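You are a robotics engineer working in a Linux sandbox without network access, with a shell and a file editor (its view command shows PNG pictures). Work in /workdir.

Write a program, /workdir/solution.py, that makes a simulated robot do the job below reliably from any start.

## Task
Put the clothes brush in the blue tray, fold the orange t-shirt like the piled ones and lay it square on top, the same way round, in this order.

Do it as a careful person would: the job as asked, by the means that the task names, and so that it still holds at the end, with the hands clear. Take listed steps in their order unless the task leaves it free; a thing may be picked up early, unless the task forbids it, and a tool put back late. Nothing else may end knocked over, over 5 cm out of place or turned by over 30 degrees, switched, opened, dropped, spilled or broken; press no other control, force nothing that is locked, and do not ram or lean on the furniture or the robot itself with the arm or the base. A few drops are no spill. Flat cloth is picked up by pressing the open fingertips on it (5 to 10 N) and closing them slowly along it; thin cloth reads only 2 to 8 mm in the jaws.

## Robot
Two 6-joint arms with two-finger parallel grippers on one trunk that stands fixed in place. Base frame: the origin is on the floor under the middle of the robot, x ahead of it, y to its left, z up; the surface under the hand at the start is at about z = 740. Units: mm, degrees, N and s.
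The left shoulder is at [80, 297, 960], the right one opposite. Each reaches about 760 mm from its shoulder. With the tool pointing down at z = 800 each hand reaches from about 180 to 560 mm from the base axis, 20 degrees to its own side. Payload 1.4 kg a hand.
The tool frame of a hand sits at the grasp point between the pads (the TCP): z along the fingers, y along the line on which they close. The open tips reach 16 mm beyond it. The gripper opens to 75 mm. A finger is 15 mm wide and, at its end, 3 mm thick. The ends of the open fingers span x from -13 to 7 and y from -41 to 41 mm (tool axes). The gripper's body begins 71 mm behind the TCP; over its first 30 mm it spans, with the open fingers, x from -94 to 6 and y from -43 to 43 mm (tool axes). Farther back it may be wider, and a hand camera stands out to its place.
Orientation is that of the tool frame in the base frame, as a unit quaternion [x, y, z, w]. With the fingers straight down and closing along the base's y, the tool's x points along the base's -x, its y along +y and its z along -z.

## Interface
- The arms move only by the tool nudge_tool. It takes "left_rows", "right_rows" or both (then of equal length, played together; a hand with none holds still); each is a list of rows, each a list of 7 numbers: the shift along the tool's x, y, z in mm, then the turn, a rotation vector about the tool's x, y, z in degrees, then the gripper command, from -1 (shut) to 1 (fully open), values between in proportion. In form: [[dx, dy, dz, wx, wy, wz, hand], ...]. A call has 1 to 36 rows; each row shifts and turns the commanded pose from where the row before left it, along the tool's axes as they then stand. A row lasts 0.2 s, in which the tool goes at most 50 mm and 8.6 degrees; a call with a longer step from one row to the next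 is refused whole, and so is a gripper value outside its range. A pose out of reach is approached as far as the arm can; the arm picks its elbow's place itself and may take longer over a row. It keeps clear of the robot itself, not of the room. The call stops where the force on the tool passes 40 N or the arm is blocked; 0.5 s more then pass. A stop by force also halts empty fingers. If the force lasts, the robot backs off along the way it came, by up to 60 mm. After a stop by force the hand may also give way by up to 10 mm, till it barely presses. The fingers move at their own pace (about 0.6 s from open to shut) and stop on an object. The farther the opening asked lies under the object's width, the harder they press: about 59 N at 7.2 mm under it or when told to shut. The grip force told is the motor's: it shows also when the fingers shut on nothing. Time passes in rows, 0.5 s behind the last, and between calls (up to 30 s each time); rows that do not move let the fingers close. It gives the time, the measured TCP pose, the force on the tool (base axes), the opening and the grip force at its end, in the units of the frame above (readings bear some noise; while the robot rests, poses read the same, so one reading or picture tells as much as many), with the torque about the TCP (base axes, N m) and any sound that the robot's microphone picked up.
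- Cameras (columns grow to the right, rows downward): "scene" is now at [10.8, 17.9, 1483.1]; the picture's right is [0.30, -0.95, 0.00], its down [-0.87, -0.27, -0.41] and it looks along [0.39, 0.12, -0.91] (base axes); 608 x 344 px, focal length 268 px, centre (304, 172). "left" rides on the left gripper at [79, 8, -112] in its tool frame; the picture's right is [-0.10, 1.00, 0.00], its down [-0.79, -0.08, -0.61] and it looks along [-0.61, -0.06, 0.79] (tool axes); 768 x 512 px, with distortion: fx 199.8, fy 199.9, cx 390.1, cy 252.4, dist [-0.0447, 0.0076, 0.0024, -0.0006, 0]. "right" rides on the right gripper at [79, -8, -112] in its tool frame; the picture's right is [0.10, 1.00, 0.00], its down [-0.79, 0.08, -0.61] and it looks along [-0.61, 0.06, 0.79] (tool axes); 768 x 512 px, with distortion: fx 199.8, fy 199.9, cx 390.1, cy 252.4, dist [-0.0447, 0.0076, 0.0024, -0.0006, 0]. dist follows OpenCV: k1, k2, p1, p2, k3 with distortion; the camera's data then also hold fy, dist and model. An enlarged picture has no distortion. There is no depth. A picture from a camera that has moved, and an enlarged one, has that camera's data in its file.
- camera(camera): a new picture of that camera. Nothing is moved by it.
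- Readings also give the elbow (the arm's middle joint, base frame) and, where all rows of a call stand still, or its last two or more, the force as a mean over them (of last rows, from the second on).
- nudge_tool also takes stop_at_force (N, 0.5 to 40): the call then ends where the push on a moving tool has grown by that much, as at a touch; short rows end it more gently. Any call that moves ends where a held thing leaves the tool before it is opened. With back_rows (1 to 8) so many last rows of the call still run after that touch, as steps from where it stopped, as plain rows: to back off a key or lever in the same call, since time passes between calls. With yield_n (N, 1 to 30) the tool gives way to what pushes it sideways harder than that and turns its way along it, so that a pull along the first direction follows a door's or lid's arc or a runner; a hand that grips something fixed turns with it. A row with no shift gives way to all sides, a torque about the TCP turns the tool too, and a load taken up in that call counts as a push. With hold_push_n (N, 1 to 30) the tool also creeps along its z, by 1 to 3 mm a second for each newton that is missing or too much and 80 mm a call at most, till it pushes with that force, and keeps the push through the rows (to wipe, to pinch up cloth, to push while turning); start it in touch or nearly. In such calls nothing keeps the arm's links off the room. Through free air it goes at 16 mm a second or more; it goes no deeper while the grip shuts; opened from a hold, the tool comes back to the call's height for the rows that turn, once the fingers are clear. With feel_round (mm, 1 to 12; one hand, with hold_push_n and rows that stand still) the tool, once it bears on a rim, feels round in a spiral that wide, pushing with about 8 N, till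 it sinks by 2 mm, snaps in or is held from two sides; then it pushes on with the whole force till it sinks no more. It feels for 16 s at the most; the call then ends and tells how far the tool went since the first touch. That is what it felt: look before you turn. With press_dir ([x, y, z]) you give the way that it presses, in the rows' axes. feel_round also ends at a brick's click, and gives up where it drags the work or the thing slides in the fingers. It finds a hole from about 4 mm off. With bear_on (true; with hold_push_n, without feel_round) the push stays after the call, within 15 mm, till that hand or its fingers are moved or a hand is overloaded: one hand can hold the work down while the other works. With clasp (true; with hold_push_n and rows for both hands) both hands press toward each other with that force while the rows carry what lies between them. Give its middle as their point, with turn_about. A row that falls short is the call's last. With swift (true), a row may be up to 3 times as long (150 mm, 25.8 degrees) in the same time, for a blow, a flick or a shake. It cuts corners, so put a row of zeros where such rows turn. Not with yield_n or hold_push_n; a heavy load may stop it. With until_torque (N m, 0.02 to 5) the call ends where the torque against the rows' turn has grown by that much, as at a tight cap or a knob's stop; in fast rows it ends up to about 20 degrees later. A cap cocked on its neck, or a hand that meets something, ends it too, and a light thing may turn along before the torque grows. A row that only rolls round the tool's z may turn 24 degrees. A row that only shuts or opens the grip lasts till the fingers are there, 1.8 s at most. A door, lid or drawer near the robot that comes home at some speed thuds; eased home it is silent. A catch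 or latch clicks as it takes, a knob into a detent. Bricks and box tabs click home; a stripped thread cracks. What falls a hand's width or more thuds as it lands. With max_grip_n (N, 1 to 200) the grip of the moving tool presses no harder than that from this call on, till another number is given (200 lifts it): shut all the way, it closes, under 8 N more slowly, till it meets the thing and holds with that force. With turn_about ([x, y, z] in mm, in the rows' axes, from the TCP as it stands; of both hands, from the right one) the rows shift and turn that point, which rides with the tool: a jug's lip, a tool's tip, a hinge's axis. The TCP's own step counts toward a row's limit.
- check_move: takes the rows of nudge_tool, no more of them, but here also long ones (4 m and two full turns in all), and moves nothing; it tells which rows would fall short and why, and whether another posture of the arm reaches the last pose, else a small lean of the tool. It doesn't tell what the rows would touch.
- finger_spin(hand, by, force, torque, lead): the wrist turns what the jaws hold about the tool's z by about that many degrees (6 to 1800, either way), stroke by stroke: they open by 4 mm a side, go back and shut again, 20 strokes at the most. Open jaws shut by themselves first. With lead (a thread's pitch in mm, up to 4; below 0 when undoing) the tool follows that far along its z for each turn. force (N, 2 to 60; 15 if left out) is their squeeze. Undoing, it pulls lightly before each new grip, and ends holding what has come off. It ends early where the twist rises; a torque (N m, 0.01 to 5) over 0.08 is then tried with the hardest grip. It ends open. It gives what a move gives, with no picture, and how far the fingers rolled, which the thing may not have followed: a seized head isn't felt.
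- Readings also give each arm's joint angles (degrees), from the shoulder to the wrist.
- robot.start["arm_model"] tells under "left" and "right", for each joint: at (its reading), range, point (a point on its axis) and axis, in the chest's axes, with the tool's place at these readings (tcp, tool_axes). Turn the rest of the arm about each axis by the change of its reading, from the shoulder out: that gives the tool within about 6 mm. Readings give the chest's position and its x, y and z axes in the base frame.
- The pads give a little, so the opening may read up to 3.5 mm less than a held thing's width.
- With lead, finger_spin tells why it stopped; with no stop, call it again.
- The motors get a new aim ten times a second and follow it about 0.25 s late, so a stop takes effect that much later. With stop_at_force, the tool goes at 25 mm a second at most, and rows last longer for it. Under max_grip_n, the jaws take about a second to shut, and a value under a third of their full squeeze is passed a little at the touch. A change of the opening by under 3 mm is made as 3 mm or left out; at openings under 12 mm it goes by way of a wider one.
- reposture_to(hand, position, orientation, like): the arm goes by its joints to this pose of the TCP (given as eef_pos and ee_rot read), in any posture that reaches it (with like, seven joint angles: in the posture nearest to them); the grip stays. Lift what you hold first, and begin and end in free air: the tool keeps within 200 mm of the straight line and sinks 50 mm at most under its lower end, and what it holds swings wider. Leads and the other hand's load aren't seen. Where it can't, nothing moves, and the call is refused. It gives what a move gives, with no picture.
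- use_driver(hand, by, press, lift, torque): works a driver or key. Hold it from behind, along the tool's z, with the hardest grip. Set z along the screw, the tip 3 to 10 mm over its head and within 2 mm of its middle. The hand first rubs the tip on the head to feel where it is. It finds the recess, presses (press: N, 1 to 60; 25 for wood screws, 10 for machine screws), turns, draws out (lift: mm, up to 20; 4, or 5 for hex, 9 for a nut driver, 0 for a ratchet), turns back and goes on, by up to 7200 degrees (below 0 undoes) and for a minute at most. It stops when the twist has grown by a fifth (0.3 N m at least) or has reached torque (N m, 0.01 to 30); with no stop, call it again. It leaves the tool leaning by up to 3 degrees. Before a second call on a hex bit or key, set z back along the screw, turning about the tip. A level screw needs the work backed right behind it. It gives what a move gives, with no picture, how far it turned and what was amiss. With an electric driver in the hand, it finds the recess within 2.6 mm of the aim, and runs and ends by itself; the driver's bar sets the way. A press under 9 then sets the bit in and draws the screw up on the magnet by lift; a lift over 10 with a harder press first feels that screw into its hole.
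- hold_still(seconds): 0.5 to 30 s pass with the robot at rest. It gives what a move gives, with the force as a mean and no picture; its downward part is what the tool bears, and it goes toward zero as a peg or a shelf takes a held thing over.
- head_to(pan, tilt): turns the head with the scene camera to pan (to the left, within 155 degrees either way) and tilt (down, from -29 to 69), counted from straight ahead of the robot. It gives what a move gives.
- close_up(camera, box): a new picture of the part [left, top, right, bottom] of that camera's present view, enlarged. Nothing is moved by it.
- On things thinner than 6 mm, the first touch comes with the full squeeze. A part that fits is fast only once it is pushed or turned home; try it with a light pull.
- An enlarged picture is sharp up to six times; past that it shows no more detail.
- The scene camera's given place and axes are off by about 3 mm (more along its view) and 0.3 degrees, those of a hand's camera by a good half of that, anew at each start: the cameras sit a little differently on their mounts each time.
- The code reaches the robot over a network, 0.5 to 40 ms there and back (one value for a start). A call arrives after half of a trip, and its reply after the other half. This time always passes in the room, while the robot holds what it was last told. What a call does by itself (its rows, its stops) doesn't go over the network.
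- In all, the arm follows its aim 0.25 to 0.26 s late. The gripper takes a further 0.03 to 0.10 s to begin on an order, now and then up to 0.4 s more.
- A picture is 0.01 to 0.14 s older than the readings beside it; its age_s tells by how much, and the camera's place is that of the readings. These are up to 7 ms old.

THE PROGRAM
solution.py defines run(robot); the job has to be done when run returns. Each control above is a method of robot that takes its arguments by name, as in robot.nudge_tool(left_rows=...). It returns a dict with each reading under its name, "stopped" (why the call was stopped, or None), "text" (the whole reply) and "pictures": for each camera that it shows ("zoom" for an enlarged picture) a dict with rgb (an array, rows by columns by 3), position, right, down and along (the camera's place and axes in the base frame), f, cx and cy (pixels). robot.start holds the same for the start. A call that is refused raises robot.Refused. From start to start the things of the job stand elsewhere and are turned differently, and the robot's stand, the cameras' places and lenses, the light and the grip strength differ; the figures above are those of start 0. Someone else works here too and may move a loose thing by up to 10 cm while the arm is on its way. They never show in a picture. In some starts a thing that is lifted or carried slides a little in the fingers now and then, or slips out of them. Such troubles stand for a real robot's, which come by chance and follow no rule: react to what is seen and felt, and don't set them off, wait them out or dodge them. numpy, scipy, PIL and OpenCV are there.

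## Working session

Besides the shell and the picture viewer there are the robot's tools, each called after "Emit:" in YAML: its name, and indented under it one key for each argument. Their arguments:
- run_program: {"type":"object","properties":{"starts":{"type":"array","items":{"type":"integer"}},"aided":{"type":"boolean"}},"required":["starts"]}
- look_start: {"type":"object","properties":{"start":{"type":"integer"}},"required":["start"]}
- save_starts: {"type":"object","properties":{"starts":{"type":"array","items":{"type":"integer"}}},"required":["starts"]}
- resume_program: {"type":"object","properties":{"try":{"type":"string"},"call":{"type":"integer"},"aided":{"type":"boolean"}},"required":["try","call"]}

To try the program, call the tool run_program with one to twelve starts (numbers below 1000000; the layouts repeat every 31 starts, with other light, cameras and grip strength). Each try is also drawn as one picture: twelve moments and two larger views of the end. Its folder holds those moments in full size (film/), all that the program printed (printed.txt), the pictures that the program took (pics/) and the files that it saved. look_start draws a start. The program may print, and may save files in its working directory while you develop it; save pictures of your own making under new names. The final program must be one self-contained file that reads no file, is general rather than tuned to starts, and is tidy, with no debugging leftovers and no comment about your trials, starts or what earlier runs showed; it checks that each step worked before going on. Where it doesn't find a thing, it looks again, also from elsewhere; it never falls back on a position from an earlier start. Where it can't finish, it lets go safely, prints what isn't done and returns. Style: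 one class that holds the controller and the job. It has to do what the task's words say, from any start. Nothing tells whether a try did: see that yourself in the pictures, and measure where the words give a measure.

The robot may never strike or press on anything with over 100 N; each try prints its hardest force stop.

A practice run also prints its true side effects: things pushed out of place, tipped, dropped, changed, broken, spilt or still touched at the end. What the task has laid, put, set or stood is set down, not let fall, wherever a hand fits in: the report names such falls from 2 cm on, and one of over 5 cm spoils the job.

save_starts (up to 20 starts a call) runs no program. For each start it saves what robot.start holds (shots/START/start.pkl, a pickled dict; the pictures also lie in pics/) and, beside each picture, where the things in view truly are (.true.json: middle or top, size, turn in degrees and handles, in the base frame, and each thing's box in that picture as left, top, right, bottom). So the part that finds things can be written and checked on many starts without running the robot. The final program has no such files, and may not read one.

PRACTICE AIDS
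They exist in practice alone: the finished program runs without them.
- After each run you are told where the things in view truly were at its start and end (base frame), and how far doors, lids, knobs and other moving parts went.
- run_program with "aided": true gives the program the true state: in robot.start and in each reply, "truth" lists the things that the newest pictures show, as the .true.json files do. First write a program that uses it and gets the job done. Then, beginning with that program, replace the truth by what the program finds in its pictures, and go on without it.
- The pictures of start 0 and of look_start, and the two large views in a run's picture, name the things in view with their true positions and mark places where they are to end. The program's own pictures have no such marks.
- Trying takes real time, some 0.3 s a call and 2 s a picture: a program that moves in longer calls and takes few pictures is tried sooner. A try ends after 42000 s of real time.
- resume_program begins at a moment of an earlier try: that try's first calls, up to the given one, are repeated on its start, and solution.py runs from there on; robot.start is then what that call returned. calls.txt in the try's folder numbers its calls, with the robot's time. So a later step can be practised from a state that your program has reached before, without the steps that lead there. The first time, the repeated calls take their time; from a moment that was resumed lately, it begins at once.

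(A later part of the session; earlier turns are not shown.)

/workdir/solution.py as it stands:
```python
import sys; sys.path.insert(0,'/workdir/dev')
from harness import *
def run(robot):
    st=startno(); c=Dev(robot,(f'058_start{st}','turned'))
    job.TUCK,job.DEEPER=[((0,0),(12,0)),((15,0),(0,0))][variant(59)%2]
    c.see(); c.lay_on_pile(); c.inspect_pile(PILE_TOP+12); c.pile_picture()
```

```bash
cd /workdir; sed -n 740,1060p dev/job.py; cat dev/t1.py
```

```text
    def attempt(self, action, *arguments):
        try:
            action(*arguments)
        except Setback:
            self.let_go()

    def calibrate(self, hand):
        """Lets the hand look at the flat shirt from several places, and amends its arm's model by what it sees."""
        for _ in range(2):
            self.outline, sightings = self.search("t-shirt", self.find_shirt), []
            for place in np.array(LOOKOUTS[hand], float):
                out = heading(place[:2] - self.shoulder(hand))
                yaw = out + np.clip(wrapped(heading(self.outline.mean(0) - place[:2]) - out), -80, 80)
                joints = self.reach({hand: (place, lean(toward(out), self.tilt_for(hand, place[:2])) @ facing(yaw))})
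                self.play(self.transit(joints) + [joints] * 2)
                sightings.append(self.sighting(hand))
            arm, share = self.fit_arm(hand, sightings)
            if share > 0.75:
                self.arms[hand] = arm
                return

    def stow_brush(self):
        for _ in range(7):
            seen = self.search("brush, tray or pile", lambda p: self.find_things(p, ("brush", "tray", "pile")))
            ends = local(self.things["tray"], placed(self.things["brush"], [[-60, 0], [60, 0]]))
            if np.all(np.abs(ends) < np.array(TRAY_SIZE) / 2 - [3, 15]):
                return
            self.attempt(self.move_brush, seen)
        raise Halt("the brush does not stay in the tray")

    def hold_over(self, thing, spot, z):
        """The right hand's joints with its fingertips at this spot, closing across the thing."""
        options = []
        for yaw in (bearing(thing), bearing(thing) + 180):
            wish = facing(yaw)
            joints = self.reach({"right": (at_height(spot, z), wish)})
            tip, rot = self.pose("right", joints["right"])
            misfit = np.linalg.norm(tip - at_height(spot, z)) + swing(rot, wish)
            options.append((misfit + 5 * abs(joints["right"][5]), joints))
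        return min(options, key=lambda o: o[0])[1]

    def move_brush(self, seen):
        """Takes the brush to the tray, or back to where it lay if the tray has been moved meanwhile."""
        brush, tray = self.things["brush"], self.things["tray"]
        grasp = self.hold_over(brush, brush[:2, 2], TABLE + 5)
        outward = unit(tray[:2, 2] - self.shoulder("right")) * 0.3 * self.tilt_for("right", tray[:2, 2])
        place = self.hold_over(tray, tray[:2, 2] + outward, TABLE + 4)
        from_table, from_tray = ([q] + self.raised(q, (8, 16, 24, 34, 48, 75)) for q in (grasp, place))
        self.play(self.transit(from_table[-1]) + [from_table[-2]] * 2, 75.0)
        if self.moved(seen["brush"], brown, TABLE + 23):
            raise Setback("the brush has been moved")
        self.play(from_table[-3::-1] + [grasp] * 2)
        if self.read_tip("right")[2] > TABLE + 22:
            raise Setback("a finger has landed on the brush")
        self.play([grasp] * 3, 0.0)
        if abs(self.state["right_grip_width"] - BRUSH_SIZE[1]) > 8:
            raise Setback("the brush is not in the jaws")
        self.play(from_table[1:])
        self.play(self.transit(from_tray[-1], TABLE + 90))
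        if not self.holds("right"):
            raise Setback("the brush has slipped out")
        way = from_tray
        if self.moved(seen["tray"], bluish, TABLE + 14):
            way = from_table
            self.play(self.transit(way[-1], TABLE + 90))
        self.play(way[-2::-1] + [way[0]])
        self.release(["right"], 54.0)

    def fold_shirt(self):
        self.measure_shirt()
        self.fold_side(1)
        x, y = placed(self.shirt, self.cuffs[-1]) - self.shoulder("left")
        if np.hypot(x, y) > 700:
            closer = self.shirt[:2, 2] + [0, -y - np.sqrt(max(670 ** 2 - x ** 2, 300 ** 2))]
            self.move_shirt(closer, {"left": (370, 20), "right": (100, 20)})
        self.fold_side(-1)
        self.centre_line()
        hem = np.array([max(245.0, self.front + 5), self.lane(125)])
        for tolerance in (15, 35):
            if np.linalg.norm(self.shirt[:2, 2] - hem) > tolerance or abs(bearing(self.shirt)) > tolerance / 3:
                self.move_shirt(hem, {"left": (360, -15), "right": (100, -40)}, 0.0)
        self.fold_in_half()

    def lane(self, half_width):
        """How far to the left the shirt's middle must lie to keep this clear of the pile and the tray."""
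        corners = np.array([[1, 1], [1, -1], [-1, 1], [-1, -1]]) / 2
        edge = max(placed(self.things[name], corners * size)[:, 1].max()
                   for name, size in (("pile", FOLDED_SIZE), ("tray", TRAY_SIZE)))
        return max(70.0, edge + half_width)

    def measure_shirt(self):
        """Sets the frame of the flat shirt by its sleeves' tips and its hem."""
        self.outline = self.search("t-shirt", self.find_shirt)
        left, right = self.outline[np.argmax(self.outline[:, 1])], self.outline[np.argmin(self.outline[:, 1])]
        chest = frame((left + right) / 2, heading(left - right) - 90)
        u, v = local(chest, self.outline).T
        self.shirt = chest @ frame([np.median(u[(u < u.min() + 25) & (v < 0) & (v > -150)]), 0], 0)
        self.front = self.shirt[0, 2] - 42
        self.cuffs = {side: local(self.shirt, outermost(self.outline, toward(bearing(self.shirt) + side * 70), 13))
                      for side in (1, -1)}

    def move_shirt(self, hem, spots, ahead=None):
        """Slides the shirt, pressed at these places on it, till its hem is at this place."""
        way = hem - self.shirt[:2, 2]
        goal = frame(hem + 8 * unit(way), bearing(self.shirt) if ahead is None else ahead)
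        motion = goal @ np.linalg.inv(self.shirt)
        yaws = {"left": -10, "right": 20}
        tilts = {h: max(self.tilt_for(h, placed(f, p)) for f in (self.shirt, goal)) for h, p in spots.items()}
        presses = {h: (placed(self.shirt, p), yaws[h], tilts[h]) for h, p in spots.items()}
        self.attempt(self.slide, presses, motion, bearing(motion))
        self.follow_shirt(motion)

    def fold_side(self, side):
        """Folds the left (1) or right (-1) side in: first the corner of the hem, then the sleeve."""
        half = self.edge(side, 20, 60)
        for miss in range(4):
            if self.edge(side, 5, 45) < half - 25:
                break
            inset = 12 + 3 * miss
            corner = placed(self.shirt, [24, side * (self.edge(side, 20, 28) - inset)])
            self.attempt(self.flip, side, corner, [24, side * (2 * HEM_LINE - half + inset)], 0, 0, 0.8)
            self.follow_shirt()
        for miss in range(4):
            if self.edge(side, 250, 520) < 160:
                break
            u, v = self.cuffs[side]
            cuff = outermost(self.outline, toward(bearing(self.shirt) + side * 85), 13 + 3 * miss)
            self.attempt(self.flip, side, cuff, [u, 2 * side * SLEEVE_LINE - v], 35, -25, 0.65)
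            self.follow_shirt()
        if self.edge(side, 0, 520) > 160:
            raise Halt("a side of the t-shirt does not stay folded")

    def flip(self, side, start, goal, yaw_start, yaw_end, rise):
        """Pinches the cloth at start and lays it over, in an arc, at the place goal on the shirt."""
        end, ahead = placed(self.shirt, goal), bearing(self.shirt)
        outward = toward(ahead + side * 90)
        wish = facing(ahead + side * yaw_start, self.tilt_for("left", start, -14))
        first, offset = self.pinch({"left": (start, wish)})["left"]
        last = lean(outward, 45) @ facing(ahead + side * yaw_end, self.tilt_for("left", end, -5))
        radius = abs((start - end) @ outward) / 2
        arc = [{"left": (at_height(start + offset + (end - start) * (1 - np.cos(np.pi * s)) / 2,
                                   TABLE + 4 + 14 * s + rise * radius * np.sin(np.pi * s)), blend(first, last, s))}
               for s in np.linspace(0, 1, int(radius / 14) + 5)[1:]]
        self.play(self.plan(arc))
        self.release(["left"])

    def centre_line(self):
        """Sets the shirt's frame on the middle of the strip that it has become; gives the strip's length."""
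        for _ in range(2):
            spots = np.linspace(25, 430, 10)
            middles = [(self.edge(1, u - 3, u + 3) - self.edge(-1, u - 3, u + 3)) / 2 for u in spots]
            slope, offset = np.polyfit(spots, middles, 1)
            self.shirt = self.shirt @ frame([0, offset], np.degrees(slope))
        u, v = local(self.shirt, self.outline).T
        hem = np.median(u[(u < 60) & (np.abs(v) < 70)])
        self.shirt = self.shirt @ frame([hem, 0], 0)
        return u.max() - hem

    def fold_in_half(self):
        for _ in range(4):
            length = box_of(self.outline, bearing(self.shirt))[1]
            if abs(length - FOLDED_SIZE[0]) < 50:
                return
            if length < 400:
                break
            self.attempt(self.lay_hem_on_collar)
            self.outline = self.search("t-shirt", self.find_shirt)
        raise Halt("the t-shirt does not fold in half")

    def lay_hem_on_collar(self, lift=245.0):
        """Lifts the hem by both corners, which draws the collar back by half as much, and lays the hem on it."""
        length, ahead = self.centre_line(), bearing(self.shirt)
        across = {"left": self.edge(1, 10, 30) - 18, "right": 18 - self.edge(-1, 10, 30)}
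        tilts, farther = {"left": -15, "right": 25}, {"left": 0, "right": 5}
        u, v = local(self.shirt, self.outline).T
        corners = {h: placed(self.shirt, [u[np.abs(v - a) < 8].min() + 12, a]) for h, a in across.items()}
        grips = self.pinch({h: (corners[h], facing(ahead + 90, tilts[h])) for h in HANDS}, 36.0)

        def both(along, height, pitch=10):
            return {h: (at_height(placed(self.shirt, [along, across[h]]) + offset, TABLE + height),
                        lean(toward(ahead), pitch) @ rot) for h, (rot, offset) in grips.items()}

        self.play(self.plan([both(12 + 8 * s, lift * s, 10 * s) for s in np.linspace(0, 1, 17)[1:]]))
        end = length - 0.52 * lift - 22
        self.play(self.plan([both(end - d, min(lift, 26 + 0.93 * d + 15 * np.sin(np.pi * min(1, d / 240))))
                             for d in np.linspace(end - 20, 8, 19)[1:]]))
        lag = self.shortfall()
        last = {h: (p + lag[h] * [1, 1, 0] + [farther[h], 0, 0], r) for h, (p, r) in both(end, 26).items()}
        self.play(self.plan([last] * 2))
        self.release(HANDS)

    def stack_shirt(self):
        for _ in range(3):
            self.turn_round()
            model = self.inspect_pile(PILE_TOP - 2)[1]
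            self.attempt(self.lay_on_pile)
            self.park()
            self.outline = self.find_shirt(self.photograph())
            if self.outline is None:
                return self.check_stack(model)
        raise Halt("the folded t-shirt cannot be picked up")

    def check_stack(self, model):
        outline, top = self.inspect_pile(PILE_TOP + 12)
        if top is None:
            raise Halt("the t-shirt does not lie face up")
        if model is not None and np.linalg.norm(top[:2, 2] - model[:2, 2]) > 55:
            raise Halt("the t-shirt does not lie like the one under it")
        overhang = (np.abs(local(self.things["pile"], outline)).max(0) - np.array(FOLDED_SIZE) / 2).max()
        if overhang > 32 or abs(wrapped(bearing(top) - bearing(self.things["pile"]))) > 15:
            raise Halt("the t-shirt does not lie square on the pile")

    def measure_package(self, ahead):
        """Sets the frame of the folded shirt, whose collar points about this way: its middle, square to the fold."""
        box = box_of(self.outline, ahead)[0]
        u, v = local(box, self.outline).T
        spots = np.linspace(v.min(), v.max(), 21)[2:-2]
        near = np.array([u[np.abs(v - s) < 3].min() for s in spots])
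        on_fold = near < np.median(near) + 14
        f = box @ frame([0, 0], -np.degrees(np.polyfit(spots[on_fold], near[on_fold], 1)[0]))
        points = local(f, self.outline)
        self.shirt = f @ frame((points.min(0) + points.max(0)) / 2, 0)

    def follow_package(self, expected):
        """Looks at the folded shirt, and finds the way it points by laying its last outline on the new one."""
        before, self.outline = self.outline, self.search("t-shirt", self.find_shirt)
        tree, options = cKDTree(self.outline), []
        for quarter in range(4):
            box = box_of(self.outline, expected + 90 * quarter)[0]
            motion = register(before, self.outline, box @ np.linalg.inv(self.shirt))
            misfit = tree.query(placed(motion, before))[0].mean()
            options.append((misfit + abs(wrapped(bearing(box) - expected)) / 75, bearing(box)))
        self.measure_package(min(options)[1])

    def turn_round(self, grip=0.94):
        """Twists the package clockwise under the left hand till its collar points at the robot.

        The cloth follows the hand's turn by the share grip.
        """
        self.measure_package(bearing(self.shirt))
        for _ in range(6):
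            goal = np.array([max(365.0, self.front + 150), max(40.0, self.things["pile"][1, 2] + 312)])
            missing, centre = wrapped(177 - bearing(self.shirt) + 90) - 90, self.shirt[:2, 2]
            stretch = np.linalg.norm(placed(self.shirt, [-112, 55]) - self.shoulder("right"))
            stroke, detour = np.clip(missing / grip, -220, 220), 120.0
            if abs(missing) < 20:
                if np.linalg.norm(goal - centre) < 60:
                    if stretch < 550:
                        return
                    goal = centre - (stretch - 528) * toward(20)
                stroke = detour = 0.0
            yaw = heading((centre + goal) / 2 - self.shoulder("left")) - stroke / 2
            motion = frame(goal, stroke) @ frame(-centre, 0)
            self.attempt(self.slide, {"left": (centre, yaw, 0.0)}, motion, stroke, detour)
            self.follow_package(bearing(self.shirt) + stroke * grip)
        raise Halt("the folded t-shirt does not turn round")

    def lay_on_pile(self):
        """Lifts the package by its fold and lays it on the pile, collar first, toward the robot.

        The hands hold it well inside the corners, where the folded-in sleeves hang in balance.
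        """
        package, pile = self.shirt @ frame([0, 0], 180), self.things["pile"]
        u, v = local(package, self.outline).T
        ahead, fold, hang = bearing(package), v[u > u.max() - 60], np.ptp(u) - 22
        near_end = 50 - np.ptp(u) / 2
        far_end = near_end + hang - 6
        across, tilts = {"left": fold.max() - 47, "right": fold.min() + 42}, {"left": 37, "right": -25}

        # At full stretch the left hand leans over and swings the cloth to the right, so the aim is moved left.
        stretch = np.linalg.norm(placed(pile, [far_end, across["left"]]) - self.shoulder("left"))
        pile = pile @ frame([0, np.clip((stretch - 705) / 8, 0, 7)], 0)
        across["left"] += np.clip(1.2 * (stretch - 774), 0, 19)
        along = {h: u[np.abs(v - a) < 8].max() - 13 for h, a in across.items()}
        grips = self.pinch({h: (placed(package, [along[h], across[h]]), facing(ahead - 90, tilts[h])) for h in HANDS},
                           47.0, 10.0, TABLE + 5, 3.4)
        held = np.array([np.mean(list(along.values())), (fold.max() + fold.min()) / 2])

        def both(x, y, z, angle, apart):
            places = {h: [along[h], across[h] + apart * s] - held for h, s in zip(HANDS, (1, -1))}
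            return {h: (at_height(placed(frame([x, y], angle), places[h]) + offset, z), turn(UP, angle - ahead) @ rot)
                    for h, (rot, offset) in grips.items()}

        def over_table(back, z):
            return (*placed(package, held - [back, 0]), z, ahead, 0.0)

        def over_pile(forward, height, apart=0.0):
            return (*placed(pile, [forward, 0]), PILE_TOP + height, bearing(pile), apart)

        far = over_pile(far_end, hang + 25)
        lift = [over_table(0, TABLE + 5), over_table(30, TABLE + 90), over_table(40, far[2])]
        carry = np.linspace(0, np.pi, int(np.linalg.norm(np.subtract(far, lift[-1])[:2]) / 50) + 5)[1:]
        course = (spaced(lift, [0.04, 0.12, 0.24, 0.38, 0.52, 0.66, 0.8, 0.92, 1])
                  + spaced([lift[-1], far], (1 - np.cos(carry)) / 2))
        steps = self.plan([both(*point) for point in course])
        self.play(steps + [steps[-1]] * 6)

        # The soft arms sag by different amounts, so the hands are levelled for the way down.
        lag, shares = self.shortfall(), 1 - np.linspace(1, 0, 17) ** 1.3
        level = dict(zip(HANDS, np.array([0.5, -0.5]) * (lag["left"][2] - lag["right"][2])))
        lay = [far] + [over_pile(far_end + (near_end - far_end) * s, z + 22 * s, 3 * s) for s, z in drape(hang)]
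        self.play(self.plan([{h: (p + level[h] * (1 - s ** 2) * UP, r) for h, (p, r) in both(*point).items()}
                             for s, point in zip(shares, spaced(lay, shares))]))

        # The opened fingers brush the pinched edge flat, as far as the chest allows without twisting the hands.
        lag, stroke, here = self.shortfall(), np.clip(pile[0, 2] + near_end - 196, 0, 40), dict(self.joints)
        sweep = [both(*over_pile(near_end - stroke * s, 18, 3 + 20 * s)) for s in np.linspace(0.125, 1, 5)]
        steps = self.plan([{h: (p + lag[h] * UP, r) for h, (p, r) in goals.items()} for goals in sweep])
        axes = {h: self.pose(h, q)[1] for h, q in here.items()}
        steps = takewhile(lambda step: all(swing(self.pose(h, q)[1], axes[h]) < 25 for h, q in step.items()), steps)
        self.play([here] * 3 + list(steps), 35.0)
        self.release(HANDS, 35.0)


def run(robot):
    ShirtFolder(robot).run()
from dry import *
import sys
for n in map(int,sys.argv[1:]):
    c=D(); c.things,F=layout(n); print(n,F[:2,2].round(),c.things['pile'][:2,2])
    rng=np.random.default_rng(n)
    if n>30:
        c.arms={h:c.amended(h,rng.normal(size=15)*DOUBTS*1.2) for h in HANDS}; print('   errors',[np.degrees(a['offset']).round().tolist() for a in c.arms.values()])
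    c.lim=(6,88,-4,30)
    c.name='brush'; c.move_brush({'brush':0,'tray':0}); c.park()
    c.search=lambda *a:flat(F)
    def side(s):
        c.outline=flat(c.shirt); c.name=f'hem{s}'
        c.flip(s,placed(c.shirt,[24,s*170]),[24,s*(2*HEM_LINE-170)],0,0,0.8); c.park(); c.name=f'sleeve{s}'
        u,v=c.cuffs[s]; c.flip(s,placed(c.shirt,[u-35,v-s*33]),[u,2*s*SLEEVE_LINE-v],35,-25,0.65); c.park(); c.shirt=frame([-6,0],0)@c.shirt
        if s<0: c.outline=poly([(0,74),(485,105),(485,-105),(0,-74)],c.shirt)
        c.name='slide'
    def follow(m): c.shirt=m@c.shirt; c.outline=placed(m,c.outline); c.park()
    def half(): c.name='half'; c.lay_hem_on_collar(); c.park()
    c.follow_shirt=follow; c.fold_side=side; c.fold_in_half=half; c.fold_shirt()
    goal=np.array([max(365,c.front+150),max(40,c.things['pile'][1,2]+312)]); P=placed(c.shirt,[250,0]); c.name='twist'
    c.slide({'left':(P,heading((P+goal)/2-c.shoulder('left'))+105,0)},frame(goal,-210)@frame(-P,0),-210,120); c.park()
    for a in (170,185):
        c.shirt=frame(goal,a); c.outline=rect(c.shirt,-125,125); c.name=f'carry{a}'; c.lay_on_pile(); c.park()
```

```bash
cd /workdir/dev; cat dry.py | head -80; for n in 47 78 109 140 49 80 111 33 64 95; do timeout 300 python t1.py $n > tmp/o_$n.txt 2>&1 & done; wait; for n in 47 78 109 140 49 80 111 33 64 95; do cat tmp/o_$n.txt; done
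```

```text
"""offline stand-in for the robot: plays rows exactly, to see what the planner does"""
import pickle,numpy as np,json,traceback
from job import *
class Rob:
    start=pickle.load(open('/workdir/shots/0/start.pkl','rb'))
    class Refused(Exception): pass
class D(ShirtFolder):
    verbose=False; lim=(4,25,-5,30)
    def plan(s,w,start=None,**k):
        st=ShirtFolder.plan(s,w,start,**k)
        if 'margin' not in k and w:
            s.miss=max(s.miss,max(np.linalg.norm(s.pose(h,q[h])[0]-g[h][0]) for q,g in zip(st,w) for h in g))
            for h in w[0]: s.dR[h]=max(s.dR[h],max(np.degrees(np.linalg.norm(rotvec(s.pose(h,q[h])[1].T@g[h][1]))) for q,g in zip(st,w)))
        return st
    def reach(s,g,**k):
        q=ShirtFolder.reach(s,g,**k)
        if k:
            s.miss=max(s.miss,max(np.linalg.norm(s.pose(h,q[h])[0]-g[h][0]) for h in g))
            for h in g: s.dR[h]=max(s.dR[h],np.degrees(np.linalg.norm(rotvec(s.pose(h,q[h])[1].T@g[h][1]))))
        return q
    def __init__(s):
        s.miss=0; s.dR=dict(left=0,right=0); ShirtFolder.__init__(s,Rob()); s.joints.update(s.rest); s.rows=0; s.name=''
        for h in HANDS: s.aim[h]=[a[0] for a in s.tool(s.models[h],s.rest[h])]
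    def play(s,steps,gaps=None):
        rows,ends=s.rows_for(steps,gaps if isinstance(gaps,list) else [gaps]*len(steps)); worst=99; jump=0
        for st in steps:
            jump=max(jump,max(np.degrees(np.abs(st[h]-s.joints[h])).max() for h in st))
            s.joints.update(st); worst=min(worst,s.room({h:s.balls(h,s.joints[h]) for h in HANDS}).min())
        s.aim.update(ends[-1][0]); s.state=dict(s.state,left_grip_width=7,right_grip_width=38); s.rows+=len(ends)
        fr=[x.name for x in traceback.extract_stack()[:-1] if x.name not in('attempt','<module>')]
        if s.verbose or s.miss>s.lim[0] or max(s.dR.values())>s.lim[1] or worst<s.lim[2] or jump>s.lim[3]:
            print(f"   {s.name} {'/'.join(fr[-2:])}: rows {len(ends)} room {worst:.0f} miss {s.miss:.0f} dR {s.dR['left']:.0f}/{s.dR['right']:.0f} jump {jump:.0f}")
        s.miss=0; s.dR=dict(left=0,right=0)
    def moved(s,*a): return False
    def read_joints(s,h): return s.joints.get(h,ShirtFolder.read_joints(s,h))
    def shortfall(s): return {h:np.zeros(3) for h in HANDS}
    def collar_drag(s,e): return e
    def sight_error(s,*a): return np.zeros(2)
def poly(P,F):
    P=np.array(P,float); P=np.vstack([P,P[:1]])
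    return placed(F,np.vstack([np.linspace(a,b,int(np.linalg.norm(a-b))+1) for a,b in zip(P,P[1:])]))
def flat(F):
    P=np.array([(0,0),(0,182),(291,185),(281,222),(380,275),(492,56),(477,0)],float); return poly(np.vstack([P,P[-2:0:-1]*[1,-1]]),F)
def rect(F,u0,u1,w=210): return poly([(u0,w/2),(u1,w/2),(u1,-w/2),(u0,-w/2)],F)
def truth(n):
    T={}
    for f in ('scene','left','right'):
        for t in json.load(open(f'/workdir/shots/{n%31}/pics/000_{f}.true.json'))['things']:
            if t['name']=='folded club shirt' and t['centre'][2]<765: t['name']='lower'
            T.setdefault(t['name'],t)
    return T
def layout(n):
    T=truth(n); o={}
    o['brush']=frame(T['clothes brush']['centre'][:2],wrapped(T['clothes brush']['yaw'],180))
    o['tray']=frame(T['tee tray']['top'][:2],wrapped(T['tee tray']['yaw'],180))
    p=T.get('folded club shirt') or T['lower']; o['pile']=frame(p['centre'][:2],wrapped(p['yaw']+90,180))
    c=np.array(T['orange t-shirt']['own_corners'])[:,:2]; return o,frame((c[0]+c[1])/2,heading(c[1]-c[0])-90)
47 [234.  58.] [ 366. -425.]
   errors [[-1.0, 0.0, -2.0, -7.0, -5.0, -3.0], [-1.0, 2.0, -1.0, -0.0, 4.0, 5.0]]
   carry170 lay_on_pile: rows 38 room 71 miss 30 dR 84/30 jump 27
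   carry170 lay_on_pile: rows 23 room 85 miss 30 dR 86/30 jump 23
   carry185 lay_on_pile: rows 39 room 73 miss 30 dR 84/28 jump 25
   carry185 lay_on_pile: rows 22 room 85 miss 30 dR 86/28 jump 23
78 [234.  58.] [ 366. -425.]
   errors [[-1.0, 0.0, -0.0, -4.0, 3.0, -1.0], [1.0, 1.0, 2.0, 2.0, 2.0, 1.0]]
109 [234.  58.] [ 366. -425.]
   errors [[1.0, 1.0, 0.0, -5.0, 3.0, 1.0], [-0.0, 1.0, 0.0, 1.0, 5.0, 2.0]]
   carry170 lay_on_pile: rows 36 room 86 miss 7 dR 72/29 jump 20
   carry170 lay_on_pile: rows 19 room 85 miss 7 dR 72/29 jump 17
   carry185 lay_on_pile: rows 38 room 88 miss 7 dR 72/28 jump 19
   carry185 lay_on_pile: rows 19 room 83 miss 7 dR 72/28 jump 17
140 [234.  58.] [ 366. -425.]
   errors [[-1.0, 2.0, -1.0, 9.0, -6.0, 2.0], [-2.0, 1.0, -0.0, -1.0, -0.0, -2.0]]
49 [240.  56.] [ 356. -413.]
   errors [[1.0, 2.0, 0.0, -5.0, 0.0, 0.0], [1.0, -0.0, -0.0, -2.0, 3.0, 5.0]]
80 [240.  56.] [ 356. -413.]
   errors [[1.0, -0.0, -1.0, -4.0, -4.0, 9.0], [-1.0, -1.0, -0.0, -3.0, -0.0, -8.0]]
   carry170 lay_on_pile: rows 36 room 69 miss 8 dR 72/37 jump 20
   carry170 lay_on_pile: rows 19 room 86 miss 8 dR 73/37 jump 16
   carry185 lay_on_pile: rows 37 room 65 miss 8 dR 72/30 jump 19
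   carry185 lay_on_pile: rows 19 room 72 miss 8 dR 73/30 jump 16
111 [240.  56.] [ 356. -413.]
   errors [[-0.0, -1.0, 0.0, -2.0, 1.0, 9.0], [1.0, -1.0, 1.0, -8.0, -3.0, -5.0]]
33 [194.  77.] [ 304. -424.]
   errors [[0.0, -1.0, 1.0, 0.0, -6.0, 4.0], [0.0, -1.0, 0.0, 2.0, -3.0, -2.0]]
   hem-1 flip/pinch: rows 14 room -0 miss 0 dR 1/0 jump 31
64 [194.  77.] [ 304. -424.]
   errors [[-1.0, -0.0, -2.0, 2.0, 5.0, 4.0], [1.0, -0.0, 1.0, 2.0, -2.0, -4.0]]
95 [194.  77.] [ 304. -424.]
   errors [[-0.0, -0.0, 3.0, 0.0, -2.0, 5.0], [0.0, 1.0, -1.0, 1.0, -2.0, 3.0]]
```

```bash
cd /workdir; cp dev/job.py dev/job_v12.py; cp dev/job.py solution.py; python -c "import ast;ast.parse(open('solution.py').read())"; grep -n "open(\|import " solution.py; cat dev/fin.py
```

```text
9:import re
10:from itertools import takewhile
12:import cv2
13:import numpy as np
14:from scipy.spatial import cKDTree
15:from scipy.spatial.transform import Rotation
# fin.py RUN... : the last enlarged picture of each try, mapped in the true frame of the pile
from dry import *
import vis,glob,sys,re,os
ims=[]; k=-1
for a in sys.argv[1:]:
  if a[0]=='-': k=int(a); continue
  for d in sorted(glob.glob(f'/workdir/runs/{a}*')):
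    n=int(re.search(r'start(\d+)',d)[1]); P=layout(n)[0]['pile']
    p=vis.loadpic(sorted(glob.glob(f'{d}/pics/*zoom.png'))[k]); V,U=np.meshgrid(np.arange(150,-150,-1.),np.arange(165,-160,-1.))
    px=vis.project(p,np.concatenate([placed(P,np.stack([U,V],-1)),U[...,None]*0+792],-1)).astype(np.float32)-.5
    im=cv2.remap(p['rgb'],px[...,0],px[...,1],cv2.INTER_LINEAR); w=np.percentile(im.reshape(-1,3),93,axis=0); im=np.clip(im*(215/w),0,255).astype(np.uint8)
    cv2.rectangle(im,(150-107,165-122),(150+107,165+122),(0,255,0))
    for sv in(-1,1):
        for su in(-1,1):
            c=(150+sv*132,165+su*147); cv2.line(im,c,(c[0]-sv*30,c[1]),(0,0,255)); cv2.line(im,c,(c[0],c[1]-su*30),(0,0,255))
    cv2.putText(im,f'{os.path.basename(d).replace("_start",":")} L{n%31}',(90,12),0,0.42,(0,0,0),1); ims.append(im)
cols=min(len(ims),6); ims+=[ims[0]*0]*(-len(ims)%cols)
vis.save('/workdir/dev/t.png',np.vstack([np.hstack(ims[i:i+cols]) for i in range(0,len(ims),cols)]))
```

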